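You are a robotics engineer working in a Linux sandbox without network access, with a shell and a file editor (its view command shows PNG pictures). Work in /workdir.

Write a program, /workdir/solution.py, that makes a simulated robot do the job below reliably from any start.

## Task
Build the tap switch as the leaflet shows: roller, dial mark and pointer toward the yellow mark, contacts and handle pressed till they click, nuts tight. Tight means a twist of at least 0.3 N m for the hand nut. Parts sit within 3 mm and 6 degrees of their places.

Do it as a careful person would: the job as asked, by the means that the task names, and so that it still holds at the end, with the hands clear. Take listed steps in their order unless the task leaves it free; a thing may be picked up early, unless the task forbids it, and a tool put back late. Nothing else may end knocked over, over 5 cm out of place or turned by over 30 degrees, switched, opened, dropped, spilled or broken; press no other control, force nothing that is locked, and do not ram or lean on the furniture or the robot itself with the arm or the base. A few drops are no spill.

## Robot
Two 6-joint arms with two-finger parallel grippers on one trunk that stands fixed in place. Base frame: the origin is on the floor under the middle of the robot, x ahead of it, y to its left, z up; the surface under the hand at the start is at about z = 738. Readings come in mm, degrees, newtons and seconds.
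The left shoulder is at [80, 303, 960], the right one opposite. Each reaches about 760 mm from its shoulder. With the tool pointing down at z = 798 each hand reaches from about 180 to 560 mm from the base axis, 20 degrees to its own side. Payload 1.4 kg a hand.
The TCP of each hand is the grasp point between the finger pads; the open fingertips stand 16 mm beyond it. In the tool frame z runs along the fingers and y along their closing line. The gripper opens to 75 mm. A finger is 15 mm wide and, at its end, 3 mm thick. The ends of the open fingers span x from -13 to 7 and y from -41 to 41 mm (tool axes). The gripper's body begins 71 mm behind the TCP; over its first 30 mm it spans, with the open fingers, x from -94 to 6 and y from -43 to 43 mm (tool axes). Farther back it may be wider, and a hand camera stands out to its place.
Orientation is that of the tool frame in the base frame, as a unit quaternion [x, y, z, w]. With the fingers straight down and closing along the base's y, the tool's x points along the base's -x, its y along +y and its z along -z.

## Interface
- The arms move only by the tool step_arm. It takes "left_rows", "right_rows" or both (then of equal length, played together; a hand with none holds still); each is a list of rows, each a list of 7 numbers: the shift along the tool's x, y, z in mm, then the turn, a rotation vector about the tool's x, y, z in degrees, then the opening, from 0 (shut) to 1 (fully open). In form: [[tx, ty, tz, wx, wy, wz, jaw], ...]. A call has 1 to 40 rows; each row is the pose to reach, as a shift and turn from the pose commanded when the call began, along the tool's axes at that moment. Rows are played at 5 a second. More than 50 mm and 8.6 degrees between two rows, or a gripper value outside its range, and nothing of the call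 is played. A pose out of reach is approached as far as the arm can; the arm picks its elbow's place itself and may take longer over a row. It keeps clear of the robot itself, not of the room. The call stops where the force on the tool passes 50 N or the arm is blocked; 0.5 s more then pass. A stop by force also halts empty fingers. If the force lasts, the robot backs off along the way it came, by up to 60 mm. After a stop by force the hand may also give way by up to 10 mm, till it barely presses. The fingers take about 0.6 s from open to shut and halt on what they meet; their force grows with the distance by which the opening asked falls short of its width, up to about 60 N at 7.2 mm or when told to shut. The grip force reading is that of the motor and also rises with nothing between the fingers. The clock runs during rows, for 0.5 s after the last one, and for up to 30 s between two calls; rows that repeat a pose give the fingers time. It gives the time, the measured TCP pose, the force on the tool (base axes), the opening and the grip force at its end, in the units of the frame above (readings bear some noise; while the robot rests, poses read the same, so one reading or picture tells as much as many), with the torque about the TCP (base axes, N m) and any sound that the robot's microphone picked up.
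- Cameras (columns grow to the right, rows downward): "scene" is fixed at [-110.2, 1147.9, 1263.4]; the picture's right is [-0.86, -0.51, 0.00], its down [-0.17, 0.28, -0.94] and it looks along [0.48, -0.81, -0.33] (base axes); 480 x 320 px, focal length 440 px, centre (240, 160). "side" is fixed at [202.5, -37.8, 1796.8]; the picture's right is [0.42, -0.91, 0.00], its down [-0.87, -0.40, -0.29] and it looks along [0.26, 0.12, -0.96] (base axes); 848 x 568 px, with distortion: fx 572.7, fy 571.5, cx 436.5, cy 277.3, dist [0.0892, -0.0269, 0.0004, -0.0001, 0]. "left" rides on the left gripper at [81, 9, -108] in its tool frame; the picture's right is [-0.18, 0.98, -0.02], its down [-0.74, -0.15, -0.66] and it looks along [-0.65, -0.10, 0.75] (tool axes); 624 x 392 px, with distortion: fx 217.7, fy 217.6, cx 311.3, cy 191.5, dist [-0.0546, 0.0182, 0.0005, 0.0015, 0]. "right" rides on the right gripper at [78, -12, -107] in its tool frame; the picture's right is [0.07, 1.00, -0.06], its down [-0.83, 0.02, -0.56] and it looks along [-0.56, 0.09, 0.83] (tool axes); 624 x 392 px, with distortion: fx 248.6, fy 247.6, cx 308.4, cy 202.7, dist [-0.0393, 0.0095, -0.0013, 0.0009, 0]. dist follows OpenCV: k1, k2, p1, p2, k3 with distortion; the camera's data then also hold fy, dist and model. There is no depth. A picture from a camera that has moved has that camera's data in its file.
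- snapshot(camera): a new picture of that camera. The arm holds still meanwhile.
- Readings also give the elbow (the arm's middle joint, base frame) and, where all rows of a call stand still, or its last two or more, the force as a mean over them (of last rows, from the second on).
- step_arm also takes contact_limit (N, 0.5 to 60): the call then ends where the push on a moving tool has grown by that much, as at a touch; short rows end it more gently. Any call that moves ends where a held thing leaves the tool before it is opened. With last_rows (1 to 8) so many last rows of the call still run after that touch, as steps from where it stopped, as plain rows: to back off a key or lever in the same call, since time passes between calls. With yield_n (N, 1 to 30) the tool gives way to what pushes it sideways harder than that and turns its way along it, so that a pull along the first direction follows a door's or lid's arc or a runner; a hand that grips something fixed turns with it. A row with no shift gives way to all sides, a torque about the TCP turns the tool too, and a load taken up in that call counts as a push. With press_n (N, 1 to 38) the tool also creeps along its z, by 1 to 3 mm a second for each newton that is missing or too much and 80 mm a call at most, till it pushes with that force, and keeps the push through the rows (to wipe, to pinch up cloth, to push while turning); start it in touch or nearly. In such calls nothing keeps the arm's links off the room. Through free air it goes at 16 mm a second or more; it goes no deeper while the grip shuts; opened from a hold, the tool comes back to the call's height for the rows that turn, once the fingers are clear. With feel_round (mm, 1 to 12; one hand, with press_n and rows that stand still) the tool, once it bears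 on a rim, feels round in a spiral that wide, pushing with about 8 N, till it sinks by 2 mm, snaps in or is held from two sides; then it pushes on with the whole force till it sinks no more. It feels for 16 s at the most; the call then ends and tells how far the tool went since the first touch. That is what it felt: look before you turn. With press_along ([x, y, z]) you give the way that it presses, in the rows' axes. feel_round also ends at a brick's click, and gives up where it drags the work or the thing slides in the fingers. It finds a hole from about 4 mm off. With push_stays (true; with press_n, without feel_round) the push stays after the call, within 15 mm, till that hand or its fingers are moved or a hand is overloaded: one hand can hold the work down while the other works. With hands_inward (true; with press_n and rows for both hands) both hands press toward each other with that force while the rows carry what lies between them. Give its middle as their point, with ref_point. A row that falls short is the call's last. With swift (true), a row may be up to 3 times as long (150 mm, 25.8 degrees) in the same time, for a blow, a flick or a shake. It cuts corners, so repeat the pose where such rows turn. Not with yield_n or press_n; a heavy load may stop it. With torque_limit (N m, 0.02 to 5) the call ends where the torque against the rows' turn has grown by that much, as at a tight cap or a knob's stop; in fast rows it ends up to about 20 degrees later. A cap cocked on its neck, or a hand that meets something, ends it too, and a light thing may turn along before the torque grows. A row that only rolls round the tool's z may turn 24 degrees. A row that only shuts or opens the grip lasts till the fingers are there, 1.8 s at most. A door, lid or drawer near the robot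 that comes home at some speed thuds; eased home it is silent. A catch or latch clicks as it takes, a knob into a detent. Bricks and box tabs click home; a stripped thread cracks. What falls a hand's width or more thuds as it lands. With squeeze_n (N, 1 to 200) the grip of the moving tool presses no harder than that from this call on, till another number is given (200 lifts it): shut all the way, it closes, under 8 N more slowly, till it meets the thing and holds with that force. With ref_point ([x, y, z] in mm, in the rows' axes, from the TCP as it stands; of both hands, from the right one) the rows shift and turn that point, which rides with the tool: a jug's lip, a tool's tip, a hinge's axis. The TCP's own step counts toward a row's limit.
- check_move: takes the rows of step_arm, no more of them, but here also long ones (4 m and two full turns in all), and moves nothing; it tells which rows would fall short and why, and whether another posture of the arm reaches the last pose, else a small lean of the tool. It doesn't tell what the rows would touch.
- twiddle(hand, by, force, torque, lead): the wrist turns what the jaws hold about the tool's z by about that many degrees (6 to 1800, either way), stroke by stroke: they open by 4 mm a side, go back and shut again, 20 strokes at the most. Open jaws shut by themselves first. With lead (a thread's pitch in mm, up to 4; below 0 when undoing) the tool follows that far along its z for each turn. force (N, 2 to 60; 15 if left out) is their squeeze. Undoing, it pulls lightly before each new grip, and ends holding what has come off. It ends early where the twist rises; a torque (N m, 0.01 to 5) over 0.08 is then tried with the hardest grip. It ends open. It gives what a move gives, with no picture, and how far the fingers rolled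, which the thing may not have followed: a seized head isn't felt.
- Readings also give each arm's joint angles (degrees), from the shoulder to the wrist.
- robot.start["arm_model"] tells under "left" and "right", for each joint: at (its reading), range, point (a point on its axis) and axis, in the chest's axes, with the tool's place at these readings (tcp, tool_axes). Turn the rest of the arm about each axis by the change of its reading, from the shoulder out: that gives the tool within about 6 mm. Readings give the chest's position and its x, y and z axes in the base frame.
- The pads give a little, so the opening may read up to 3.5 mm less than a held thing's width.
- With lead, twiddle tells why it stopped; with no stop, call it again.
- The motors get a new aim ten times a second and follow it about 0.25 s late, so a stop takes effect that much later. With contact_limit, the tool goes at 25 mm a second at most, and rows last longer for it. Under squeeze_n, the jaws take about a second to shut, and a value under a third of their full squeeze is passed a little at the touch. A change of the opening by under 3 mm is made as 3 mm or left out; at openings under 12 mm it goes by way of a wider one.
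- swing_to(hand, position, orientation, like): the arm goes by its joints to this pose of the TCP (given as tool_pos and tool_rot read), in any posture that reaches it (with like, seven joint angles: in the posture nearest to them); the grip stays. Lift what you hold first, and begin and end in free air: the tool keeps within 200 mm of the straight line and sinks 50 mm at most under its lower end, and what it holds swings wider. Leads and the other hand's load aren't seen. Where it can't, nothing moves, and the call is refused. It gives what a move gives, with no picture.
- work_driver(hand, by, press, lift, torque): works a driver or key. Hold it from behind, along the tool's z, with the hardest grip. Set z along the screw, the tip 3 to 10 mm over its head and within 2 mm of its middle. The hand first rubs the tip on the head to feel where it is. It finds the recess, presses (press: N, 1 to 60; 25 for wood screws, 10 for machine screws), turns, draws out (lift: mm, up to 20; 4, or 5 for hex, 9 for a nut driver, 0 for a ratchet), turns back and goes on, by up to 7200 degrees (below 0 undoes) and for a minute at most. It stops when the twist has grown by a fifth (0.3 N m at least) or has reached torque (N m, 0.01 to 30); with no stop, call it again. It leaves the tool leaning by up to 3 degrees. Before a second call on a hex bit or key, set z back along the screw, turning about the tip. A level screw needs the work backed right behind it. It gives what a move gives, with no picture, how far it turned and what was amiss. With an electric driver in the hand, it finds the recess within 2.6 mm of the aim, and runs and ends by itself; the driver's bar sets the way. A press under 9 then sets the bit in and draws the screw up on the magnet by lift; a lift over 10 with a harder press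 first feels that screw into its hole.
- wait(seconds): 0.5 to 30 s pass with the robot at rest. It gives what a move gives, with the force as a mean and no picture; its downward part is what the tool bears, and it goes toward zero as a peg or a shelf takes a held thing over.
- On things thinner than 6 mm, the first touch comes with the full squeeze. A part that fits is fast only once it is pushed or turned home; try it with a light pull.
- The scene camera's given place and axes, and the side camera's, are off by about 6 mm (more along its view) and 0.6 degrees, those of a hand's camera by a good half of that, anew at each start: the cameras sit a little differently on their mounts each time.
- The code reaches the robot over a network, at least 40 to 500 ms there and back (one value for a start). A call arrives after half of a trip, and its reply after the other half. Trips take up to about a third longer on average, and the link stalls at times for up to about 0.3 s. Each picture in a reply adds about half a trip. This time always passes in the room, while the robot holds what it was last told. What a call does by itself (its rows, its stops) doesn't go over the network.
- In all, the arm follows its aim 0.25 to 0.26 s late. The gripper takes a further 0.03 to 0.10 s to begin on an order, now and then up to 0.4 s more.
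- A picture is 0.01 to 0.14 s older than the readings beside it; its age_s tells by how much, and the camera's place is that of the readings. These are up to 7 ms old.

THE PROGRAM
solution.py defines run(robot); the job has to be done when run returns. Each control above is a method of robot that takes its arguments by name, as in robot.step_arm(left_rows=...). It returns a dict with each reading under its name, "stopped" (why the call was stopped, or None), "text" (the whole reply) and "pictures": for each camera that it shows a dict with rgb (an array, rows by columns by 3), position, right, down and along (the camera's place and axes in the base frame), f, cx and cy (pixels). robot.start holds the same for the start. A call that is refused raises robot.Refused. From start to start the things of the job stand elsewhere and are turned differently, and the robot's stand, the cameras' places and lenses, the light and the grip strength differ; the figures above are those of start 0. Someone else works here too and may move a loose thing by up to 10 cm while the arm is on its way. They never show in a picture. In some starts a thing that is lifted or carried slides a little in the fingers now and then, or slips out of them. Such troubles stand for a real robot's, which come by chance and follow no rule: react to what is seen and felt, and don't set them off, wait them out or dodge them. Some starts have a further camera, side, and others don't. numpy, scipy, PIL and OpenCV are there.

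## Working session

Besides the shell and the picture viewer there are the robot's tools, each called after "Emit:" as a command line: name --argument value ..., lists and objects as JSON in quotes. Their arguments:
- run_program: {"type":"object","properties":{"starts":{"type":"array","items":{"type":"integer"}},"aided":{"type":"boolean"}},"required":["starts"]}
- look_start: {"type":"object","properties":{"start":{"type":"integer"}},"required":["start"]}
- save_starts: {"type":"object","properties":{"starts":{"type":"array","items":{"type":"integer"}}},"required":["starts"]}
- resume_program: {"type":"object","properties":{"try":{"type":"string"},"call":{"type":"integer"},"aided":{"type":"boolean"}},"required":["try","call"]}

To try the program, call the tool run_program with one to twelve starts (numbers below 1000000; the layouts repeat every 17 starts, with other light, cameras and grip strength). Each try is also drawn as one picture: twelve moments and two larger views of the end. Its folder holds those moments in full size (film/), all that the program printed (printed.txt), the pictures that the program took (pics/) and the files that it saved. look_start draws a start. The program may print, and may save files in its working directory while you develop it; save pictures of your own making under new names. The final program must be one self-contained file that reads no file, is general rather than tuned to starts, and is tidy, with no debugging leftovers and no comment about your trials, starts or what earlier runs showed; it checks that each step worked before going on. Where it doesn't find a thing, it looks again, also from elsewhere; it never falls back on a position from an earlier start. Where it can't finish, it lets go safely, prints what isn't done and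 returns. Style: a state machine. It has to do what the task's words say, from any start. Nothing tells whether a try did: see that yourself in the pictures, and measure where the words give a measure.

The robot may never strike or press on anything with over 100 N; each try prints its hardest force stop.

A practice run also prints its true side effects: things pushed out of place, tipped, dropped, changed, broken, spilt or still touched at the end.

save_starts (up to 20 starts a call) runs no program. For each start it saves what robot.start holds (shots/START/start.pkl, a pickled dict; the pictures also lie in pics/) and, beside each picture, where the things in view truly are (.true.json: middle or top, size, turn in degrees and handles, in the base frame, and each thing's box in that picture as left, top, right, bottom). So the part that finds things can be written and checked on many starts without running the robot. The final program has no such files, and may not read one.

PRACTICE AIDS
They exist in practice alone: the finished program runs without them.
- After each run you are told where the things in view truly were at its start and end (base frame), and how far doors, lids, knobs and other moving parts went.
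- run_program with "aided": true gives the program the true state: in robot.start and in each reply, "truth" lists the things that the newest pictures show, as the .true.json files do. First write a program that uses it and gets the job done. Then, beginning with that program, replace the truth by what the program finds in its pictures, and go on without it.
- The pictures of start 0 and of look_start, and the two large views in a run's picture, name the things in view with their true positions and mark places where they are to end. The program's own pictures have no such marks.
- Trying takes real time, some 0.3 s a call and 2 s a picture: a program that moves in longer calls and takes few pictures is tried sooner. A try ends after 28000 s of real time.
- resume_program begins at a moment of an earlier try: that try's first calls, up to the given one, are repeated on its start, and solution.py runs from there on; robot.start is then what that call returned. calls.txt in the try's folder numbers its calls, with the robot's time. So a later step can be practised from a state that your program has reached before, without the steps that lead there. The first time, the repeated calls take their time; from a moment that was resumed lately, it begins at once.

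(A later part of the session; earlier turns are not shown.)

View /workdir/tmp/c.png

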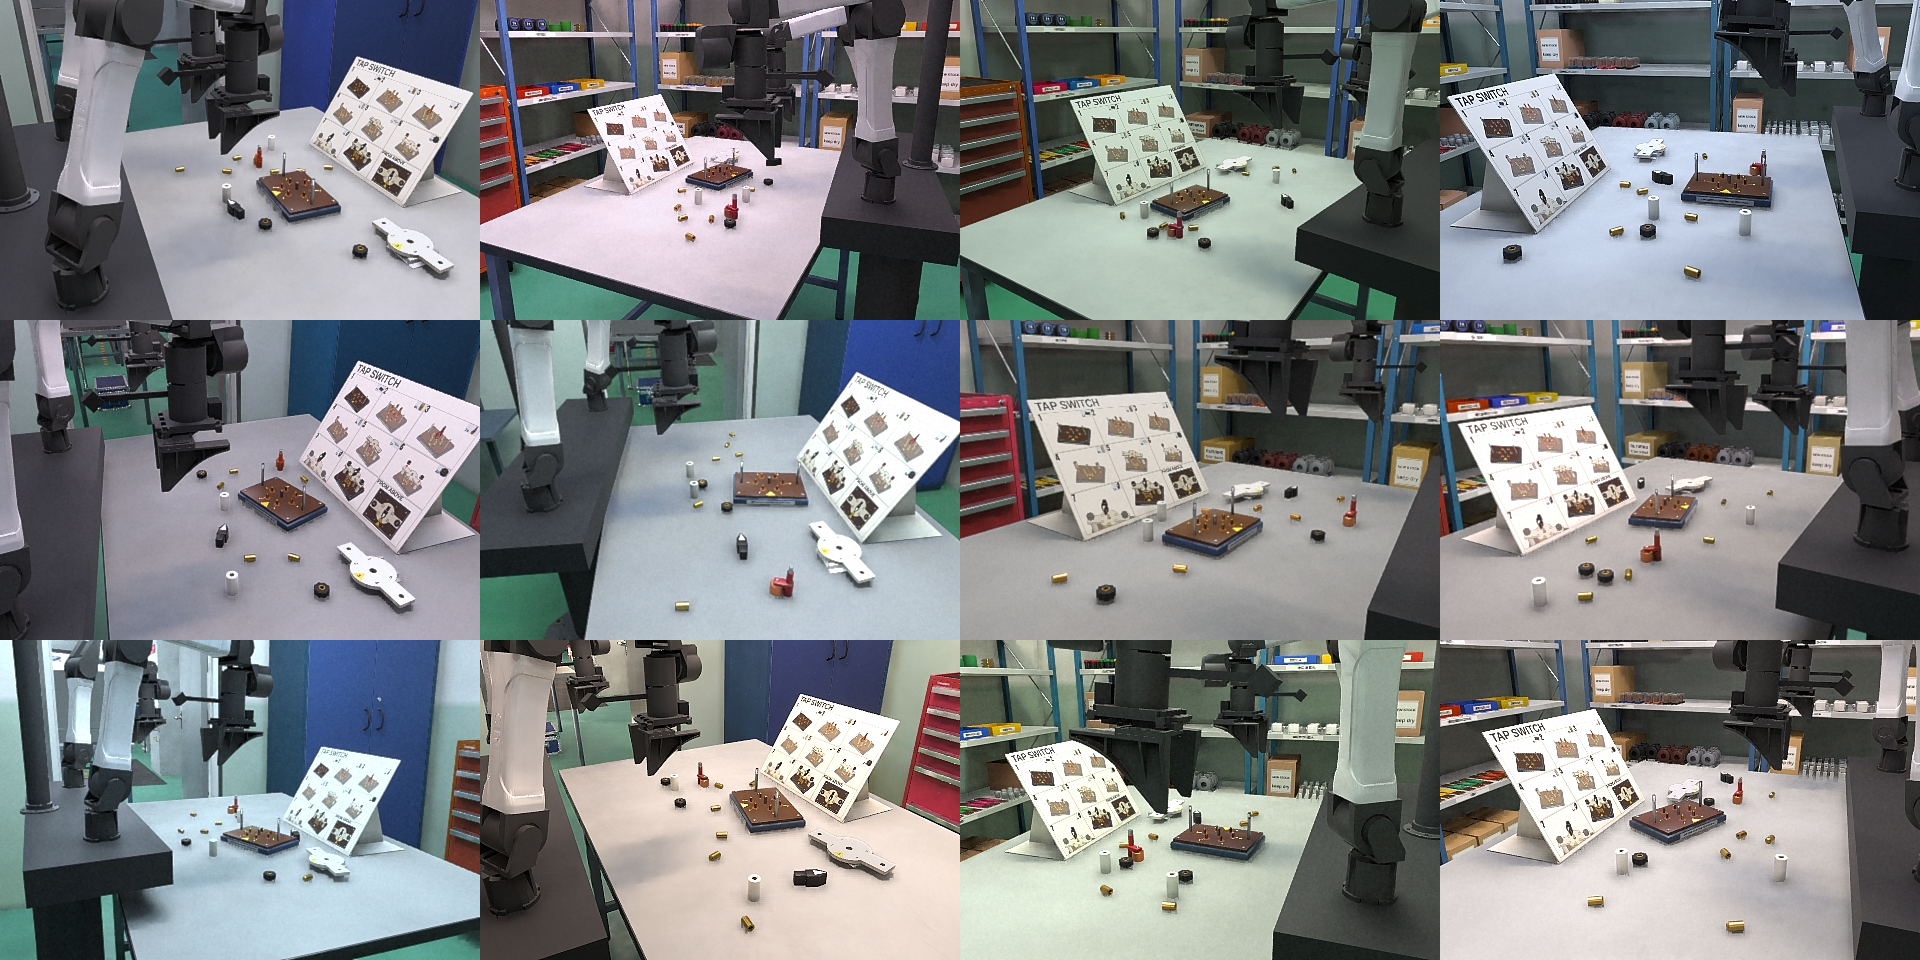

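View /workdir/tmp/b.png

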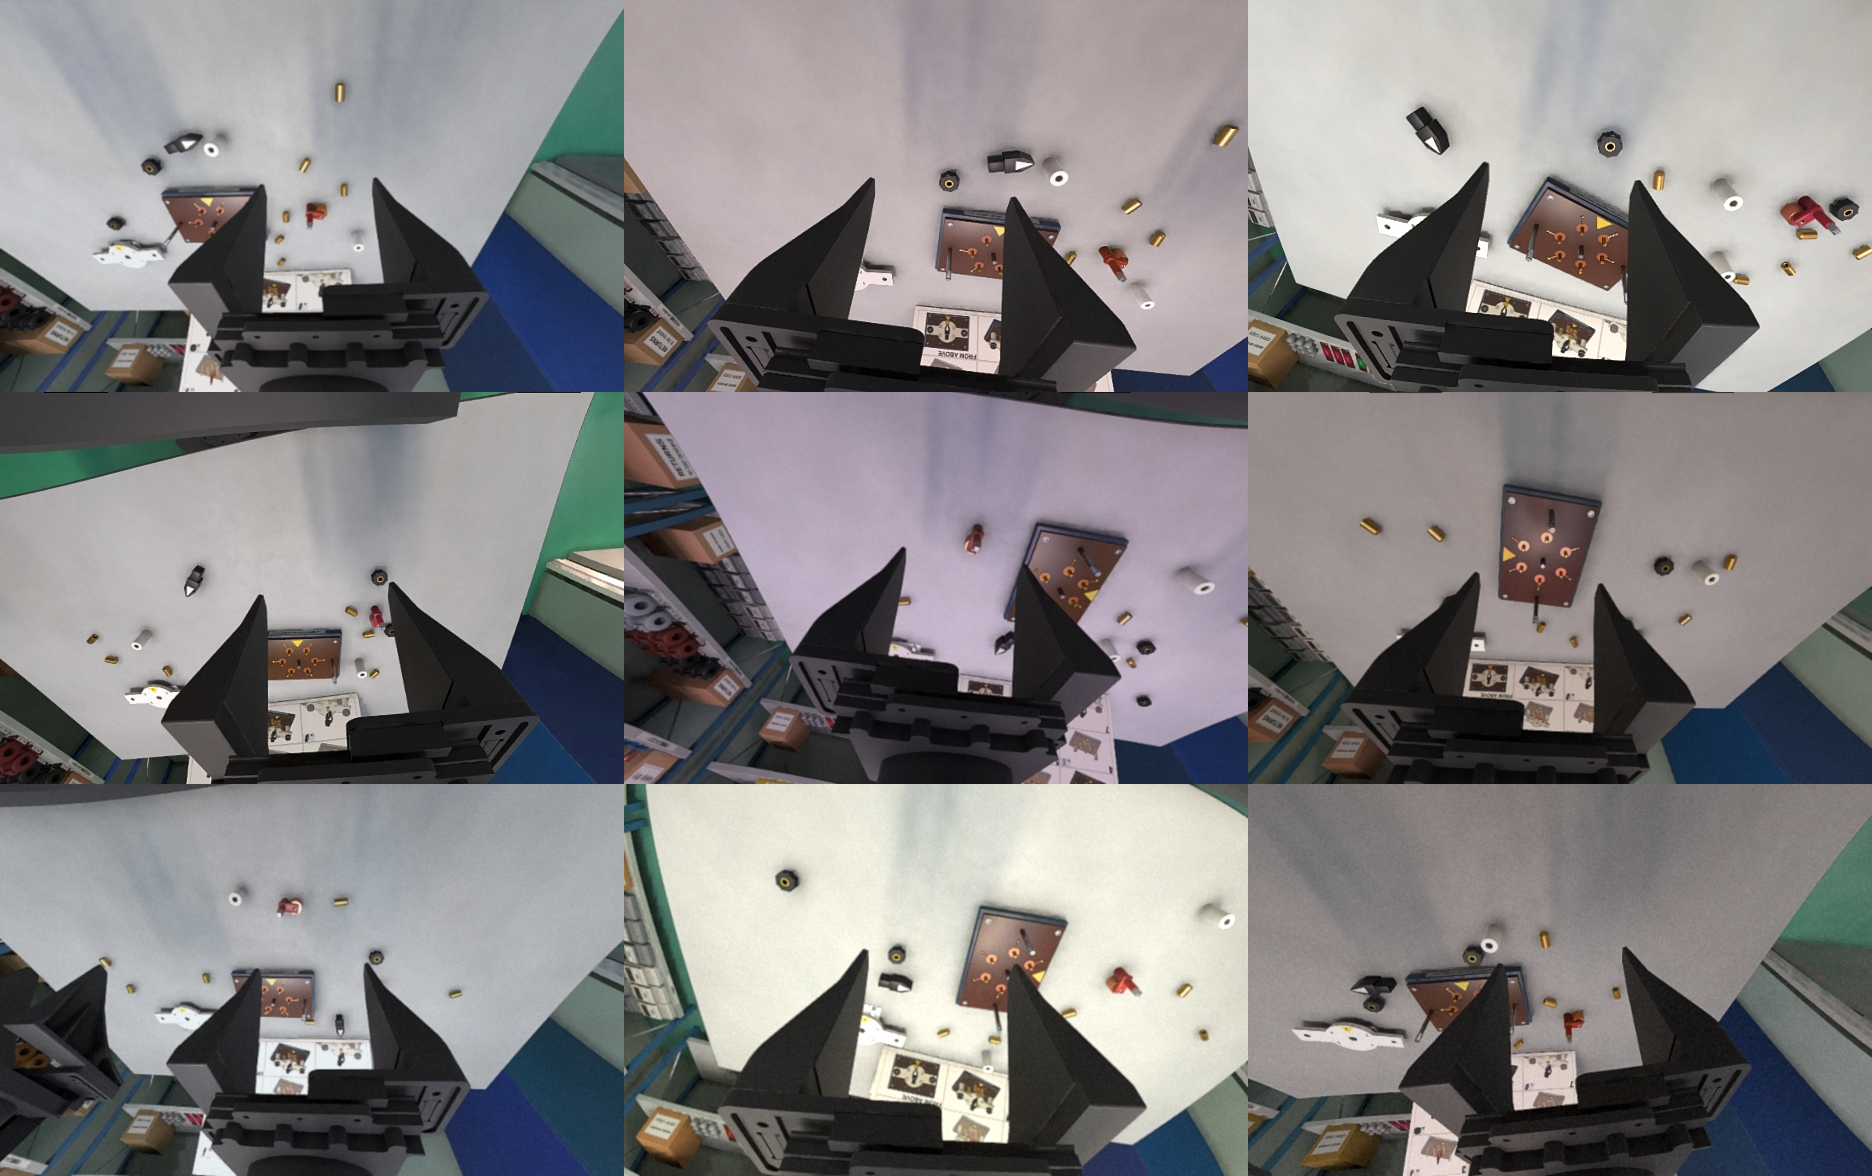

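```bash
cd /workdir; mkdir -p dev; cat > dev/kin.py <<'E'
import numpy as np, cv2, time, pickle, os, sys
from scipy.spatial.transform import Rotation as Rot
from scipy.optimize import least_squares
def rotv(v): return cv2.Rodrigues(np.asarray(v,float))[0]
def logr(R): return Rot.from_matrix(R).as_rotvec()
def Rz(d): return rotv([0,0,np.radians(d)])
def Ry(d): return rotv([0,np.radians(d),0])
def Rx(d): return rotv([np.radians(d),0,0])
DOWN=np.diag([-1.,1,-1])
J=[0,1,3,4,5,6]
class Kin:
    def __init__(s,m,chest):
        s.at=np.array(m['at'])[J]; s.rng=np.array(m['range'])[J]
        s.pt=np.array(m['point'])[J]+chest; s.ax=np.array(m['axis'])[J]; s.ax/=np.linalg.norm(s.ax,axis=1)[:,None]
        s.tcp=np.array(m['tcp'])+chest; s.R=Rot.from_matrix(np.array(m['tool_axes']).T).as_matrix()
    def fk(s,q,full=False):
        R=np.eye(3);t=np.zeros(3);P=[];A=[]
        for i in range(6):
            P.append(R@s.pt[i]+t);A.append(R@s.ax[i])
            r=rotv(s.ax[i]*np.radians(q[i]-s.at[i]))
            t=t+R@(s.pt[i]-r@s.pt[i]);R=R@r
        if full: return R@s.tcp+t,R@s.R,np.array(P),np.array(A)
        return R@s.tcp+t,R@s.R
    def ik(s,p,R,q):
        q=np.array(q,float)
        for it in range(60):
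            p0,R0,P,A=s.fk(q,True)
            e=np.r_[p-p0,200*logr(R@R0.T)]
            if np.linalg.norm(e)<.05: break
            Jm=np.vstack([np.cross(A,p0-P).T,200*A.T])
            d=np.degrees(np.linalg.solve(Jm.T@Jm+25*np.eye(6),Jm.T@e))
            q=np.clip(q+d*min(1,20/abs(d).max()),s.rng[:,0],s.rng[:,1])
        return q,np.linalg.norm(e)
E
cat > dev/exp1.py <<'E'
def run(robot):
    print(os.getcwd(),os.listdir('.'),os.cpu_count())
    S=robot.start
    print([k for k in S]); print(S.get('truth'))
    log=[]
    def call(n,**k):
        t=time.time(); r=getattr(robot,n)(**k); log.append((n,k,r))
        print(n,'real %.1f'%(time.time()-t),'t',r.get('time_s'),'pics',list(r.get('pictures',{})),r['stopped'])
        return r
    def swing(h,p,R):
        r=call('swing_to',hand=h,position=list(map(float,p)),orientation=Rot.from_matrix(R).as_quat().tolist())
        print('   err',np.array(r[h+'_tool_pos'])-p,np.degrees(logr(Rot.from_quat(r[h+'_tool_rot']).as_matrix()@R.T)).round(2),r[h+'_wrist_force'],r[h+'_joint angles'])
        return r
    r=call('step_arm',left_rows=[[0,0,-10,0,0,0,1]]); print(r['text'])
    r=call('check_move',left_rows=[[0,0,-10,0,0,0,1]]); print(r['text'])
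    r=call('snapshot',camera='left'); print(r['text'], [k for k in r])
    c=np.array([348,56,760.])
    for h,views in (('left',[(0,0,[0,0,180]),(0,0,[0,0,120]),(-60,0,[0,0,120]),(-120,0,[0,0,120]),(-60,25,[-30,50,120]),(-60,-25,[0,0,120]),(50,0,[0,0,120])]),('right',[(0,0,[0,0,180]),(60,0,[0,0,120]),(90,0,[0,0,110]),(90,30,[0,-70,80]),(90,45,[0,-70,60]),(60,-25,[0,0,120])])):
        for yaw,tilt,off in views:
            try:
                swing(h,c+off,Rz(yaw)@Ry(-tilt)@DOWN); call('snapshot',camera=h)
            except robot.Refused as e: print('refused',e)
        if h=='left':
            for p,yaw,tilt in (([430,300,880],0,0),([430,310,850],0,30),([378,303,800],80,20),([378,303,800],-80,20),([474,206,830],0,20),([478,472,810],20,20),([600,150,950],-10,45),([300,400,950],0,0)):
                try:
                    swing(h,np.array(p,float),Rz(yaw)@Ry(-tilt)@DOWN); call('snapshot',camera=h)
                except robot.Refused as e: print('refused',e)
    h='right'
    for p,yaw,tilt in (([410,-286,900],0,0),([410,-286,810],0,20),([316,-211,800],0,0),([600,-209,860],0,10),([570,-209,830],0,40)):
        try:
            swing(h,np.array(p,float),Rz(yaw)@Ry(-tilt)@DOWN); call('snapshot',camera=h)
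        except robot.Refused as e: print('refused',e)
    pickle.dump((S,log),open('log.pkl','wb'))
E
cat dev/kin.py dev/exp1.py > solution.py
```

```text
(no output)
```

Emit:
run_program --starts '[0]' --aided true

```text
start 0: the program ran to its end; ended at 32 s after 51 calls; force stops 0; side effects: none; picture: runs/004_start0/film.png
truly, at the start (base frame, mm): tap switch base middle [348.0, 56.0, 788.0], turned -5.0 degrees; rotor middle [444.0, 317.0, 774.0], turned 35.0 degrees; spacer middle [474.0, 206.0, 762.0], turned 33.0 degrees; spacer middle [651.0, 394.0, 762.0], turned -96.0 degrees; dial plate middle [620.0, -209.0, 757.0], turned -87.0 degrees; fixed contact middle [512.0, 30.0, 746.0], turned -24.0 degrees; fixed contact middle [593.0, 98.0, 746.0], turned 93.0 degrees; fixed contact middle [496.0, 265.0, 746.0], turned 99.0 degrees; fixed contact middle [761.0, -179.0, 746.0], turned 177.0 degrees; fixed contact middle [378.0, 303.0, 746.0], turned -84.0 degrees; fixed contact middle [445.0, 252.0, 746.0], turned 118.0 degrees; hand nut middle [316.0, -211.0, 748.0], turned -130.0 degrees; hand nut middle [478.0, 472.0, 748.0], turned 45.0 degrees; pointer handle middle [410.0, -286.0, 751.0], turned -3.0 degrees
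truly, at the end (base frame, mm): tap switch base middle [348.0, 56.0, 788.0], turned -5.0 degrees; rotor middle [444.0, 317.0, 774.0], turned 35.0 degrees; spacer middle [474.0, 206.0, 762.0], turned 33.0 degrees; spacer middle [651.0, 394.0, 762.0], turned -96.0 degrees; dial plate middle [620.0, -209.0, 757.0], turned -87.0 degrees; fixed contact middle [512.0, 30.0, 746.0], turned -24.0 degrees; fixed contact middle [593.0, 98.0, 746.0], turned 93.0 degrees; fixed contact middle [496.0, 265.0, 746.0], turned 99.0 degrees; fixed contact middle [761.0, -179.0, 746.0], turned 177.0 degrees; fixed contact middle [378.0, 303.0, 746.0], turned -84.0 degrees; fixed contact middle [445.0, 252.0, 746.0], turned 118.0 degrees; hand nut middle [316.0, -211.0, 748.0], turned -130.0 degrees; hand nut middle [478.0, 472.0, 748.0], turned 45.0 degrees; pointer handle middle [410.0, -286.0, 751.0], turned -3.0 degrees; leaflet middle [781.0, 104.0, 879.0], turned -90.0 degrees
 -0.3 -0.1] [-0.04  0.02 -0.03] [-3.8, -0.2, 0.7] [-3.3, 21.7, 0.0, 121.4, 34.5, 70.1, -82.9]
snapshot real 0.8 t None pics ['left'] None
swing_to real 0.9 t 16.8 pics [] None
   err [-2.2  0.4  1. ] [ 0.23 -0.04  0.04] [-2.6, 0.8, 0.2] [13.3, 31.4, 0.0, 99.1, 30.1, 94.7, 12.5]
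snapshot real 0.5 t None pics ['left'] None
swing_to real 0.8 t 18.1 pics [] None
   err [-1.3  4.6  2.1] [ 0.62 -0.39  0.8 ] [-3.0, -0.6, -0.1] [-22.9, 38.4, 0.0, 92.2, 28.7, 89.6, -2.2]
snapshot real 0.9 t None pics ['left'] None
swing_to real 0.8 t 19.5 pics [] None
   err [-1.7 -4.6 -3.7] [ 0.08  0.62 -0.55] [-6.9, 1.7, -2.2] [17.0, 35.4, 0.0, 74.3, 26.0, 94.4, 4.6]
snapshot real 0.8 t None pics ['left'] None
swing_to real 0.8 t 20.8 pics [] None
   err [-0.3  0.1 -0.5] [0.23 0.34 0.11] [4.5, 0.5, 1.4] [-19.3, 7.0, 0.0, 104.2, 69.2, 90.4, -19.1]
snapshot real 0.7 t None pics ['left'] None
refused it found no way there; nothing moved
swing_to real 1.0 t 22.6 pics [] None
   err [-2.   5.2  3.7] [ 0.78 -0.21  0.51] [3.6, 6.2, 0.7] [52.3, 61.2, 0.0, 34.0, 84.0, 89.7, -8.2]
snapshot real 0.8 t None pics ['right'] None
swing_to real 0.6 t 23.7 pics [] None
   err [-0.3 -1.5 -5.2] [-0.65  0.49 -0.32] [-0.2, -1.0, -0.8] [54.1, 57.5, 0.0, 45.6, 77.6, 89.9, -35.6]
snapshot real 0.7 t None pics ['right'] None
swing_to real 1.0 t 25.4 pics [] None
   err [ 0.2  1.3 -0.9] [-0.41  0.3  -0.17] [4.1, 3.9, -0.2] [40.1, 25.2, 0.0, 107.9, 26.8, 67.7, -45.6]
snapshot real 1.5 t None pics ['right'] None
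swing_to real 0.6 t 26.4 pics [] None
   err [-0.3 -0.1 -2.8] [-0.46  0.33  0.05] [1.1, 0.3, -0.3] [34.8, 24.3, 0.0, 121.6, 5.1, 54.6, -45.7]
snapshot real 0.8 t None pics ['right'] None
refused it found no way there; nothing moved
swing_to real 0.8 t 27.9 pics [] None
   err [-1.4 -2.3  0.2] [-0.34  0.   -0.23] [-2.3, -0.9, -1.8] [1.9, 28.5, 0.0, 87.1, 64.5, 90.4, 2.0]
snapshot real 1.1 t None pics ['right'] None
swing_to real 0.7 t 29.2 pics [] None
   err [ 2.  -0.1  0.2] [ 0.   -0.15  0.  ] [2.8, -1.2, 0.0] [2.4, 20.6, 0.0, 121.5, 17.8, 90.8, 2.2]
snapshot real 0.8 t None pics ['right'] None
swing_to real 0.7 t 30.3 pics [] None
   err [1.4 0.5 0.8] [ 0.11 -0.23  0.34] [0.1, -0.6, 1.6] [16.6, 22.4, 0.0, 121.6, 35.8, 90.0, 16.3]
snapshot real 0.5 t None pics ['right'] None
refused it found no way there; nothing moved
swing_to real 0.7 t 31.6 pics [] None
   err [0.2 1.8 2.9] [ 0.29 -0.5  -0.14] [-3.1, -0.5, 1.5] [12.0, 37.1, 0.0, 96.5, 6.5, 97.6, 9.4]
snapshot real 0.7 t None pics ['right'] None
```

```bash
cd /workdir; ls runs/004_start0 runs/004_start0/*/; head -c 7000 runs/004_start0/printed.txt | cut -c1-900; head -20 runs/004_start0/calls.txt
```

```text
runs/004_start0:
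calls.txt
film
film.png
log.pkl
pics
printed.txt
solution.py

runs/004_start0/film/:
00_0s.png
01_6s.png
02_6s.png
03_12s.png
04_12s.png
05_17s.png
06_17s.png
07_23s.png
08_23s.png
09_28s.png
10_28s.png
11_32s.png

runs/004_start0/pics/:
000_left.json
000_left.png
000_right.json
000_right.png
000_scene.json
000_scene.png
000_side.json
000_side.png
003_left.json
003_left.png
005_left.json
005_left.png
007_left.json
007_left.png
009_left.json
009_left.png
012_left.json
012_left.png
014_left.json
014_left.png
017_left.json
017_left.png
019_left.json
019_left.png
022_left.json
022_left.png
024_left.json
024_left.png
026_left.json
026_left.png
028_left.json
028_left.png
031_left.json
031_left.png
033_left.json
033_left.png
035_left.json
035_left.png
039_right.json
039_right.png
041_right.json
041_right.png
043_right.json
043_right.png
045_right.json
045_right.png
049_right.json
049_right.png
051_right.json
051_right.png
053_right.json
053_right.png
056_right.json
056_right.png
/workdir/runs/004_start0 ['.link', 'solution.py', 'printed.txt', 'pics'] 2
['stopped', 'text', 'time_s', 'left_tool_pos', 'left_tool_rot', 'left_wrist_force', 'left_ft_torque', 'left_width', 'left_grip_force', 'left_joint angles', 'left_elbow', 'right_tool_pos', 'right_tool_rot', 'right_wrist_force', 'right_ft_torque', 'right_width', 'right_grip_force', 'right_joint angles', 'right_elbow', 'chest position', 'chest axes', 'truth', 'pictures', 'arm_model']
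[{'name': 'tap switch base', 'centre': [348.0, 56.0, 788.0], 'size': [204.0, 145.0, 99.0], 'yaw': -5.0, 'tilt': 0, 'foot_top_z': [738.0, 837.0]}, {'name': 'rotor', 'centre': [444.0, 317.0, 774.0], 'size': [28.0, 46.0, 72.0], 'yaw': 35.0, 'tilt': 0, 'foot_top_z': [738.0, 810.0]}, {'name': 'spacer', 'centre': [474.0, 206.0, 762.0], 'size': [24.0, 24.0, 47.0], 'yaw': 33.0, 'tilt': 0, 'foot_top_z': [738.0, 785.0]}, {'name': 'spacer', 'centre': [651.0, 394.0, 762.0], 'size': [24.0, 24.0, 47.0], 'yaw': -96.0, 'tilt': 0, 'foot_top_z': [738.0, 785.0]}, {'name': 'dial plate', 'centre': [620.0, -209.0, 757.0], 'size': [193.0, 92.0, 9.0], 'yaw': -87.0, 'tilt': 0, 'foot_top_z': [752.0, 761.0]}, {'name': 'fixed contact', 'centre': [512.0, 30.0, 746.0], 'size': [15.0, 15.0, 26.0], 'yaw': -24.0, 'tilt': 90, 'foot_top_z': [738.0, 753.0]}, {'name': 'fixed contact', 'centre': [593.0, 98.0, 746.0], 'size':
step_arm real 0.5 t 0.8 pics [] None
time_s: 0.8
left_tool_pos: [263.0, 336.1, 973.9]
left_tool_rot: [0.003, 1.0, 0.0, -0.008]
left_wrist_force: [-0.2, -0.3, -0.8]
left_ft_torque: [-0.02, -0.02, -0.03]
left_width: 74.9
left_grip_force: 0.0
left_joint angles: [-8.1, -4.0, 0.0, 110.1, 74.9, 90.2, -8.5]
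left_elbow: [61.0, 300.0, 1222.9]
right_tool_pos: [314.6, -359.4, 961.1]
right_tool_rot: [0.002, 1.0, -0.007, -0.001]
right_wrist_force: [0.6, 0.1, -0.3]
right_ft_torque: [0.01, 0.01, -0.01]
right_width: 74.9
right_grip_force: 0.1
right_joint angles: [-10.9, 7.1, 0.0, 101.3, 71.5, 90.8, -10.7]
right_elbow: [112.2, -309.9, 1222.2]
left joints allow a turn about the tool's z of: [110.0, -130.0]
chest position: [0.0, 0.1, 959.9]
chest axes: [[1.0, 0.0, 0.0], [0.0, 1.0, 0.0], [0.0, 0.0, 1.0]]
check_move real 0.1 t None pics [] None
every row is in reach
snapshot real 0.6 t None pics ['left'] None
taken ['stopped', 'text', 'taken', 'truth', 'pictures']
swing_to real 0.9 t 2.3 pics [] None
   err [-2.6 -1.7  0.7] [ 0.    0.23 -0.57] [-5.2, 2.4, -1.9] [36.8, 31.9, 0.0, 72.5, 75.7, 89.9, 36.1]
snapshot real 1.0 t None pics ['left'] None
swing_to real 0.7 t 3.4 pics [] None
   err [-0.3 -1.8  1.3] [-0.34  0.   -0.23] [1.4, -2.1, -0.4] [36.5, 33.8, 0.0, 83.2, 62.9, 89.8, 36.2]
snapshot real 0.6 t None pics ['left'] None
swing_to real 0.8 t 4.7 pics [] None
   err [0.5 1.2 1.3] [-0.06 -0.1   0.41] [1.6, -1.3, 0.7] [42.1, 35.1, 0.0, 81.0, 63.7, 90.0, -17.5]
snapshot real 0.8 t None pics ['left'] None
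swing_to real 0.8 t 6.0 pics [] None
   err [ 0.5  0.6 -0.9] [0.14 0.21 0.41] [1.6, -1.7, 0.1] [46.5, 28.8, 0.0, 91.6, 59.8, 89.9, -73.1]
snapshot real 1.0 t None pics ['left'] None
swing_to real 0.8 t 7.3 pics [] None
   err [ 1.8 -1.  -0.6] [-0.05 -0.18 -0.09] [1.6, -1.2, 0.1] [34.6, 4.2, 0.0, 124.5, 28.4, 79.6, -23.3]
snapshot real 0.8 t None pics ['left'] None
refused it found no way there; nothing moved
swing_to real 0.9 t 9.0 pics [] None
   err [-1.4  0.1  0.9] [-0.26  0.01 -0.1 ] [-2.3, 1.7, -1.8] [33.7, 26.4, 0.0, 94.7, 58.7, 89.8, 83.5]
snapshot real 0.9 t None pics ['left'] None
swing_to real 0.9 t 10.4 pics [] None
   err [-0.2  1.2  0.8] [ 0.23 -0.11  0.34] [1.5, -0.1, -0.6] [-0.1, 34.0, 0.0, 82.9, 62.9, 90.2, 0.3]
snapshot real 0.6 t None pics ['left'] None
swing_to real 0.8 t 11.8 pics [] None
   err [ 1.3 -0.3 -0.3] [ 0.02 -0.27  0.36] [3.1, -0.3, 0.1] [-1.7, 12.6, 0.0, 124.3, 12.9, 89.3, -1.2]
snapshot real 0.9 t None pics ['left'] None
swing_to real 0.8 t 13.3 pics [] None
   err [-0.5  0.2  0.6] [-0.16 -0.24 -0.26] [-1.3, 0.5, 0.4] [2.1, 21.3, 0.0, 121.9, 33.7, 109.6, 81.3]
snapshot real 0.9 t None pics ['left'] None
swing_to real 1.1 t 15.2 pics [] None
   err [-0.1 -0.3 -0.1] [-0.04  0.02 -0.03] [-3.8, -0.2, 0.7] [-3.3, 21.7, 0.0, 121.4, 34.5, 70.1, -82.9]
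snapshot real 0.8 t None pics ['left'] None
swing_to real 0.9 t 16.8 pics [] None
   err [-2.2  0.4  1. ] [ 0.23 -0.04  0.04] [-2.6, 0.8, 0.2] [13.3, 31.4, 0.0, 99.1, 30.1, 94.7, 12.5]
snapshot real 0.5 t None pics ['left'] None
swing_to real 0.8 t 18.1 pics [] None
   err [-1.3  4.6  2.1] [ 0.62 -0.39  0.8 ] [-3.0, -0.6, -0.1] [-22.9, 38.4, 0.0, 92.2, 28.7, 89.6, -2.2]
snapshot real 0.9 t None pics ['left'] None
swing_to real 0.8 t 19.5 pics [] None
   err [-1.7 -4.6 -3.7] [ 0.08  0.62 -0.55] [-6.9, 1.7, -2.2] [17.0, 35.4, 0.0, 74.3, 26.0, 94.4, 4.6]
snapshot real 0.8 t None pics ['left'] None
swing_to real 0.8 t 20.8 pics [] None
   err [-0.3  0.1 -0.5] [0.23 0.34 0.11] [4.5, 0.5, 1.4] [-19.3, 7.0, 0.0, 104.2, 69.2, 90.4, -19.1]
snapshot real 0.7 t None pics ['left'] None
refused it found no way there; nothing moved
swing_to real 1.0 t 22.6 pics [] None
   err [-2.   5.2  3.7] [ 0.78 -0.21  0.51] [3.6, 6.2, 0.7] [52.3, 61.2, 0.0, 34.0, 84.0, 89.7, -8.2]
snapshot real 0.8 t None pics ['right'] None
swing_to real 0.6 t 23.7 pics [] None
   err [-0.3 -1.5 -5.2] [-0.65  0.49 -0.32] [-0.2, -1.0, -0.8] [54.1, 57.5, 0.0, 45.6, 77.6, 89.9, -35.6]
snapshot real 0.7 t None pics ['right'] None
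swing_to real 1.0 t 25.4 pics [] None
   err [ 0.2  1.3 -0.9] [-0.41  0.3  -0.17] [4.1, 3.9, -0.2] [40.1, 25.2, 0.0, 107.9, 26.8, 67.7, -45.6]
snapshot real 1.5 t None pics ['right'] None
swing_to real 0.6 t 26.4 pics [] None
   err [-0.3 -0.1 -2.8] [-0.46  0.33  0.05] [1.1, 0.3, -0.3] [34.8, 24.3, 0.0, 121.6, 5.1, 54.6, -45.7]
snapshot real 0.8 t None pics ['right'] None
refused it found no way there; nothing moved
swing_to real 0.8 t 27.9 pics [] None
   err [-1.4 -2.3  0.2] [-0.34  0.   -0.23] [-2.3, -0.9, -1.8] [1.9, 28.5, 0.0, 87.1, 64.5, 90.4,
1 0.8 s step_arm
2 0.9 s check_move
3 1.0 s snapshot
4 2.3 s swing_to
5 2.4 s snapshot
6 3.4 s swing_to
7 3.5 s snapshot
8 4.7 s swing_to
9 4.8 s snapshot
10 6.0 s swing_to
11 6.1 s snapshot
12 7.3 s swing_to
13 7.4 s snapshot
14 9.0 s swing_to
15 9.1 s snapshot
16 10.4 s swing_to
17 10.5 s snapshot
18 11.8 s swing_to
19 11.9 s snapshot
20 13.3 s swing_to
```

View /workdir/runs/004_start0/film.png

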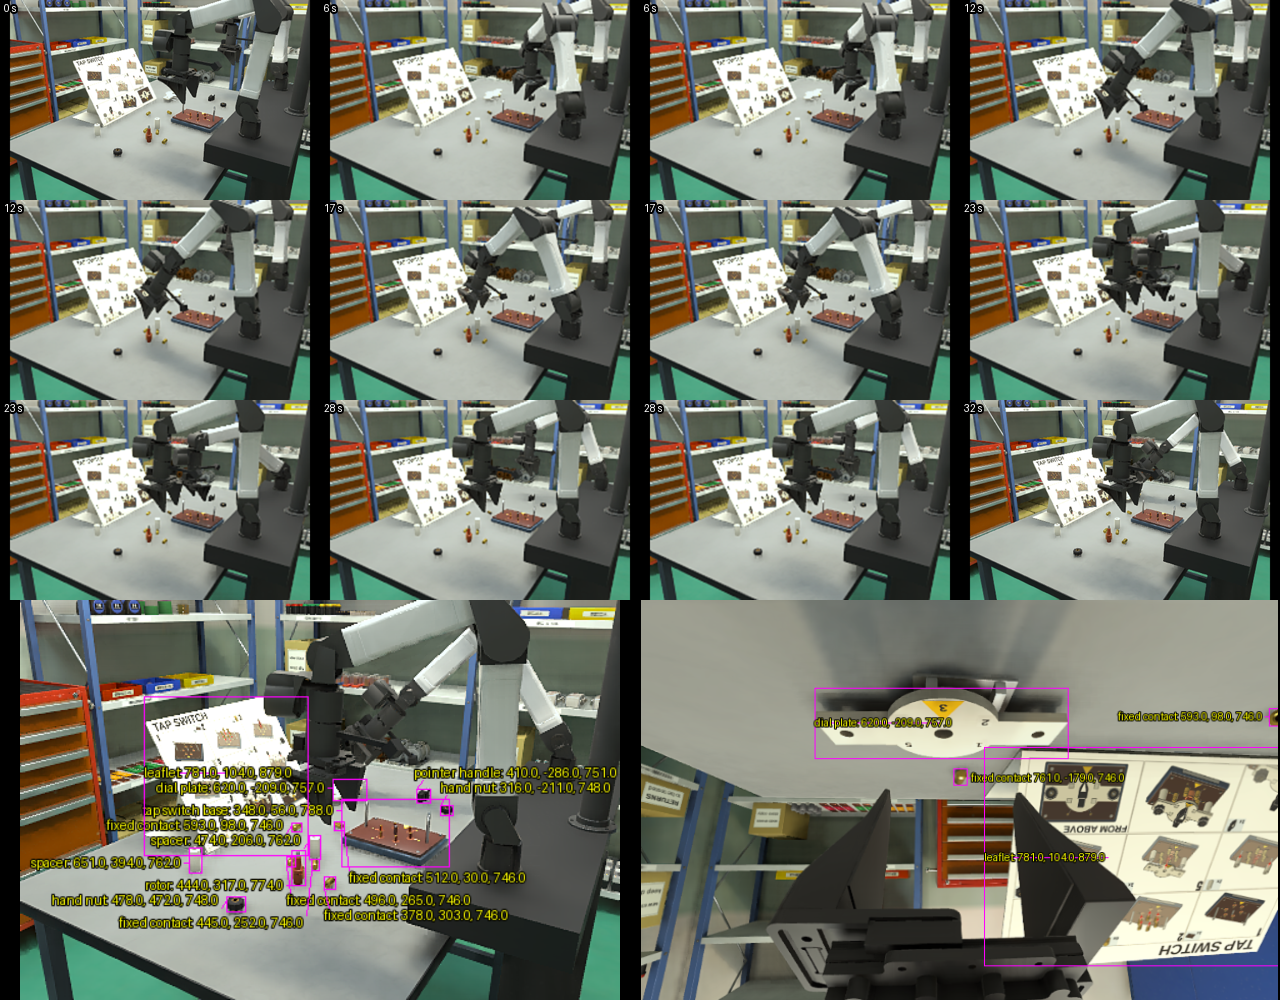

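```bash
cd /workdir; cat > mont.py <<'E'
#!/usr/bin/env python3
"""mont.py out cols scale [crop=x0,y0,x1,y1] [rot] files..."""
import sys,cv2,numpy as np,os
a=sys.argv[1:];out=a[0];cols=int(a[1]);sc=float(a[2]);a=a[3:]
crop=None;rot=False
while a and (a[0].startswith('crop=') or a[0]=='rot'):
    if a[0]=='rot': rot=True
    else: crop=list(map(int,a[0][5:].split(',')))
    a=a[1:]
ims=[]
for f in a:
    im=cv2.imread(f)
    if crop: im=im[crop[1]:crop[3],crop[0]:crop[2]]
    if rot: im=im[::-1,::-1].copy()
    im=cv2.resize(im,None,fx=sc,fy=sc,interpolation=cv2.INTER_CUBIC if sc>1 else cv2.INTER_AREA)
    if ims: im=cv2.resize(im,ims[0].shape[1::-1])
    cv2.putText(im,os.path.basename(f)[:-4],(3,14),0,.5,(0,0,255),1,cv2.LINE_AA);ims.append(im)
while len(ims)%cols: ims.append(ims[0]*0)
cv2.imwrite(out,np.vstack([np.hstack(ims[i:i+cols]) for i in range(0,len(ims),cols)]))
E
chmod +x mont.py; cd runs/004_start0/pics; ../../../mont.py /workdir/tmp/a.png 3 1 rot 0{07,12,17,19,22,24,26,28,33}_left.png 0{43,45,51}_right.png
```

```text
(no output)
```

View /workdir/tmp/a.png

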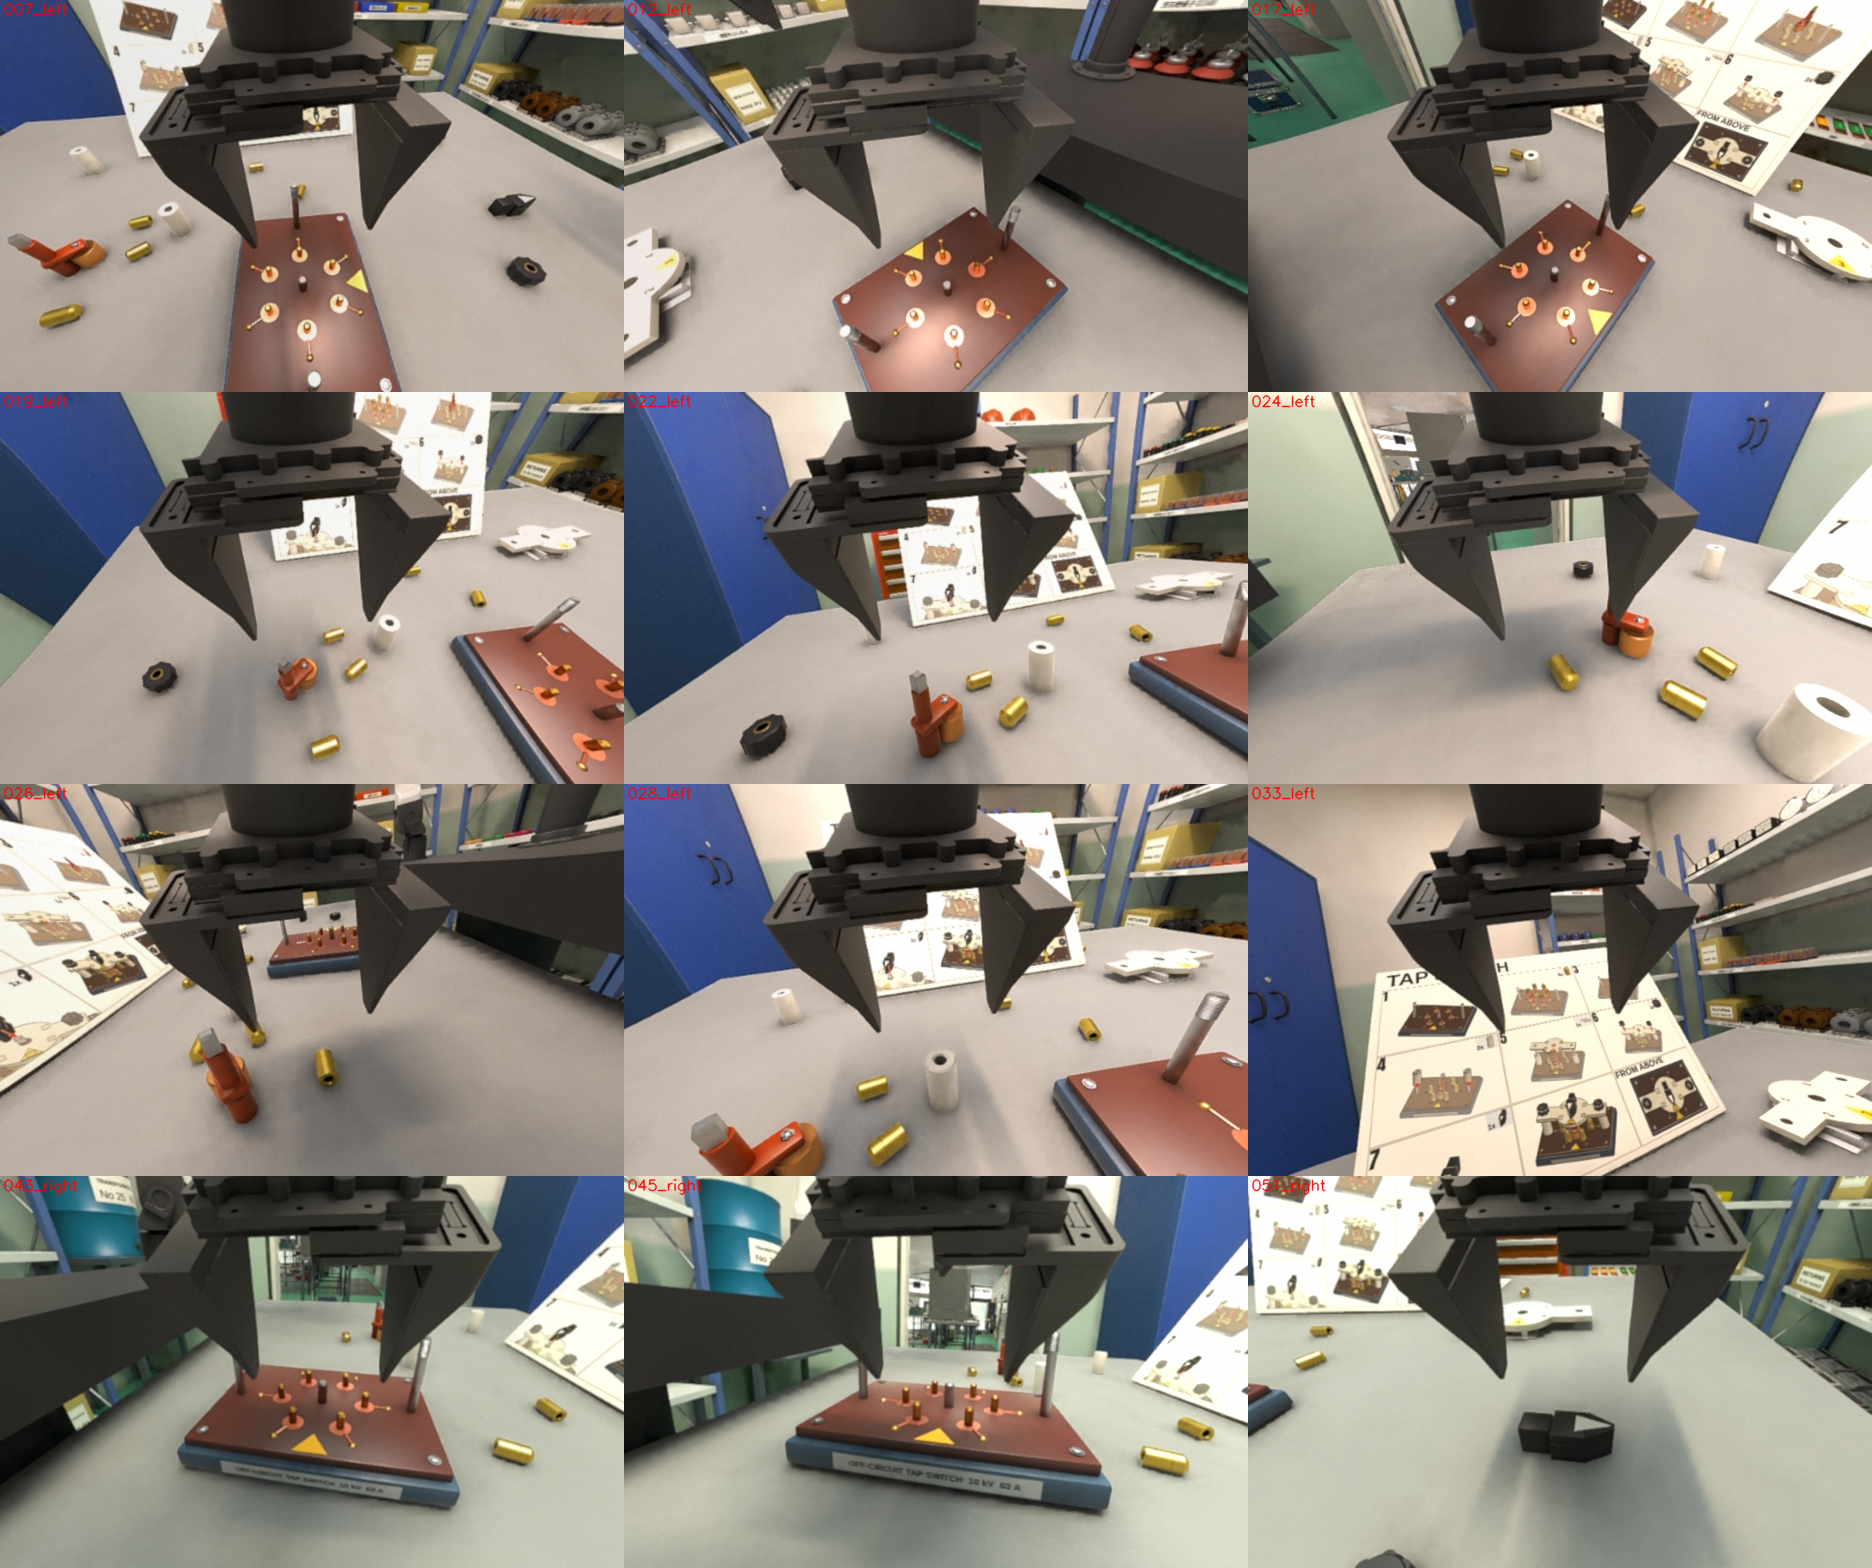

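```bash
cd /workdir; cat > t.py <<'E'
import cv2,numpy as np
P='runs/004_start0/pics/'
def c(f,x,y,w=150,h=110,s=4):
    im=cv2.imread(P+f+'.png')[::-1,::-1]
    y=min(y,392-h//2);x=min(x,624-w//2)
    return cv2.resize(im[y-h//2:y+h//2,x-w//2:x+w//2],(600,440),interpolation=cv2.INTER_CUBIC)
L=[c('024_left',420,280,180,132),c('022_left',340,320),c('026_left',270,290,180,132),c('045_right',320,230,180,132),c('045_right',550,265,120,88),c('028_left',140,350),c('051_right',320,260),c('053_right',320,290,120,88),c('028_left',560,260),]
cv2.imwrite('tmp/a.png',np.vstack([np.hstack(L[i:i+3]) for i in range(0,9,3)]))
L=[c('056_right',320,270,300,220),c('033_left',330,330,180,132),c('033_left',420,300,150,110)]
cv2.imwrite('tmp/b.png',np.hstack(L))
E
python3 t.py
```

```text
(no output)
```

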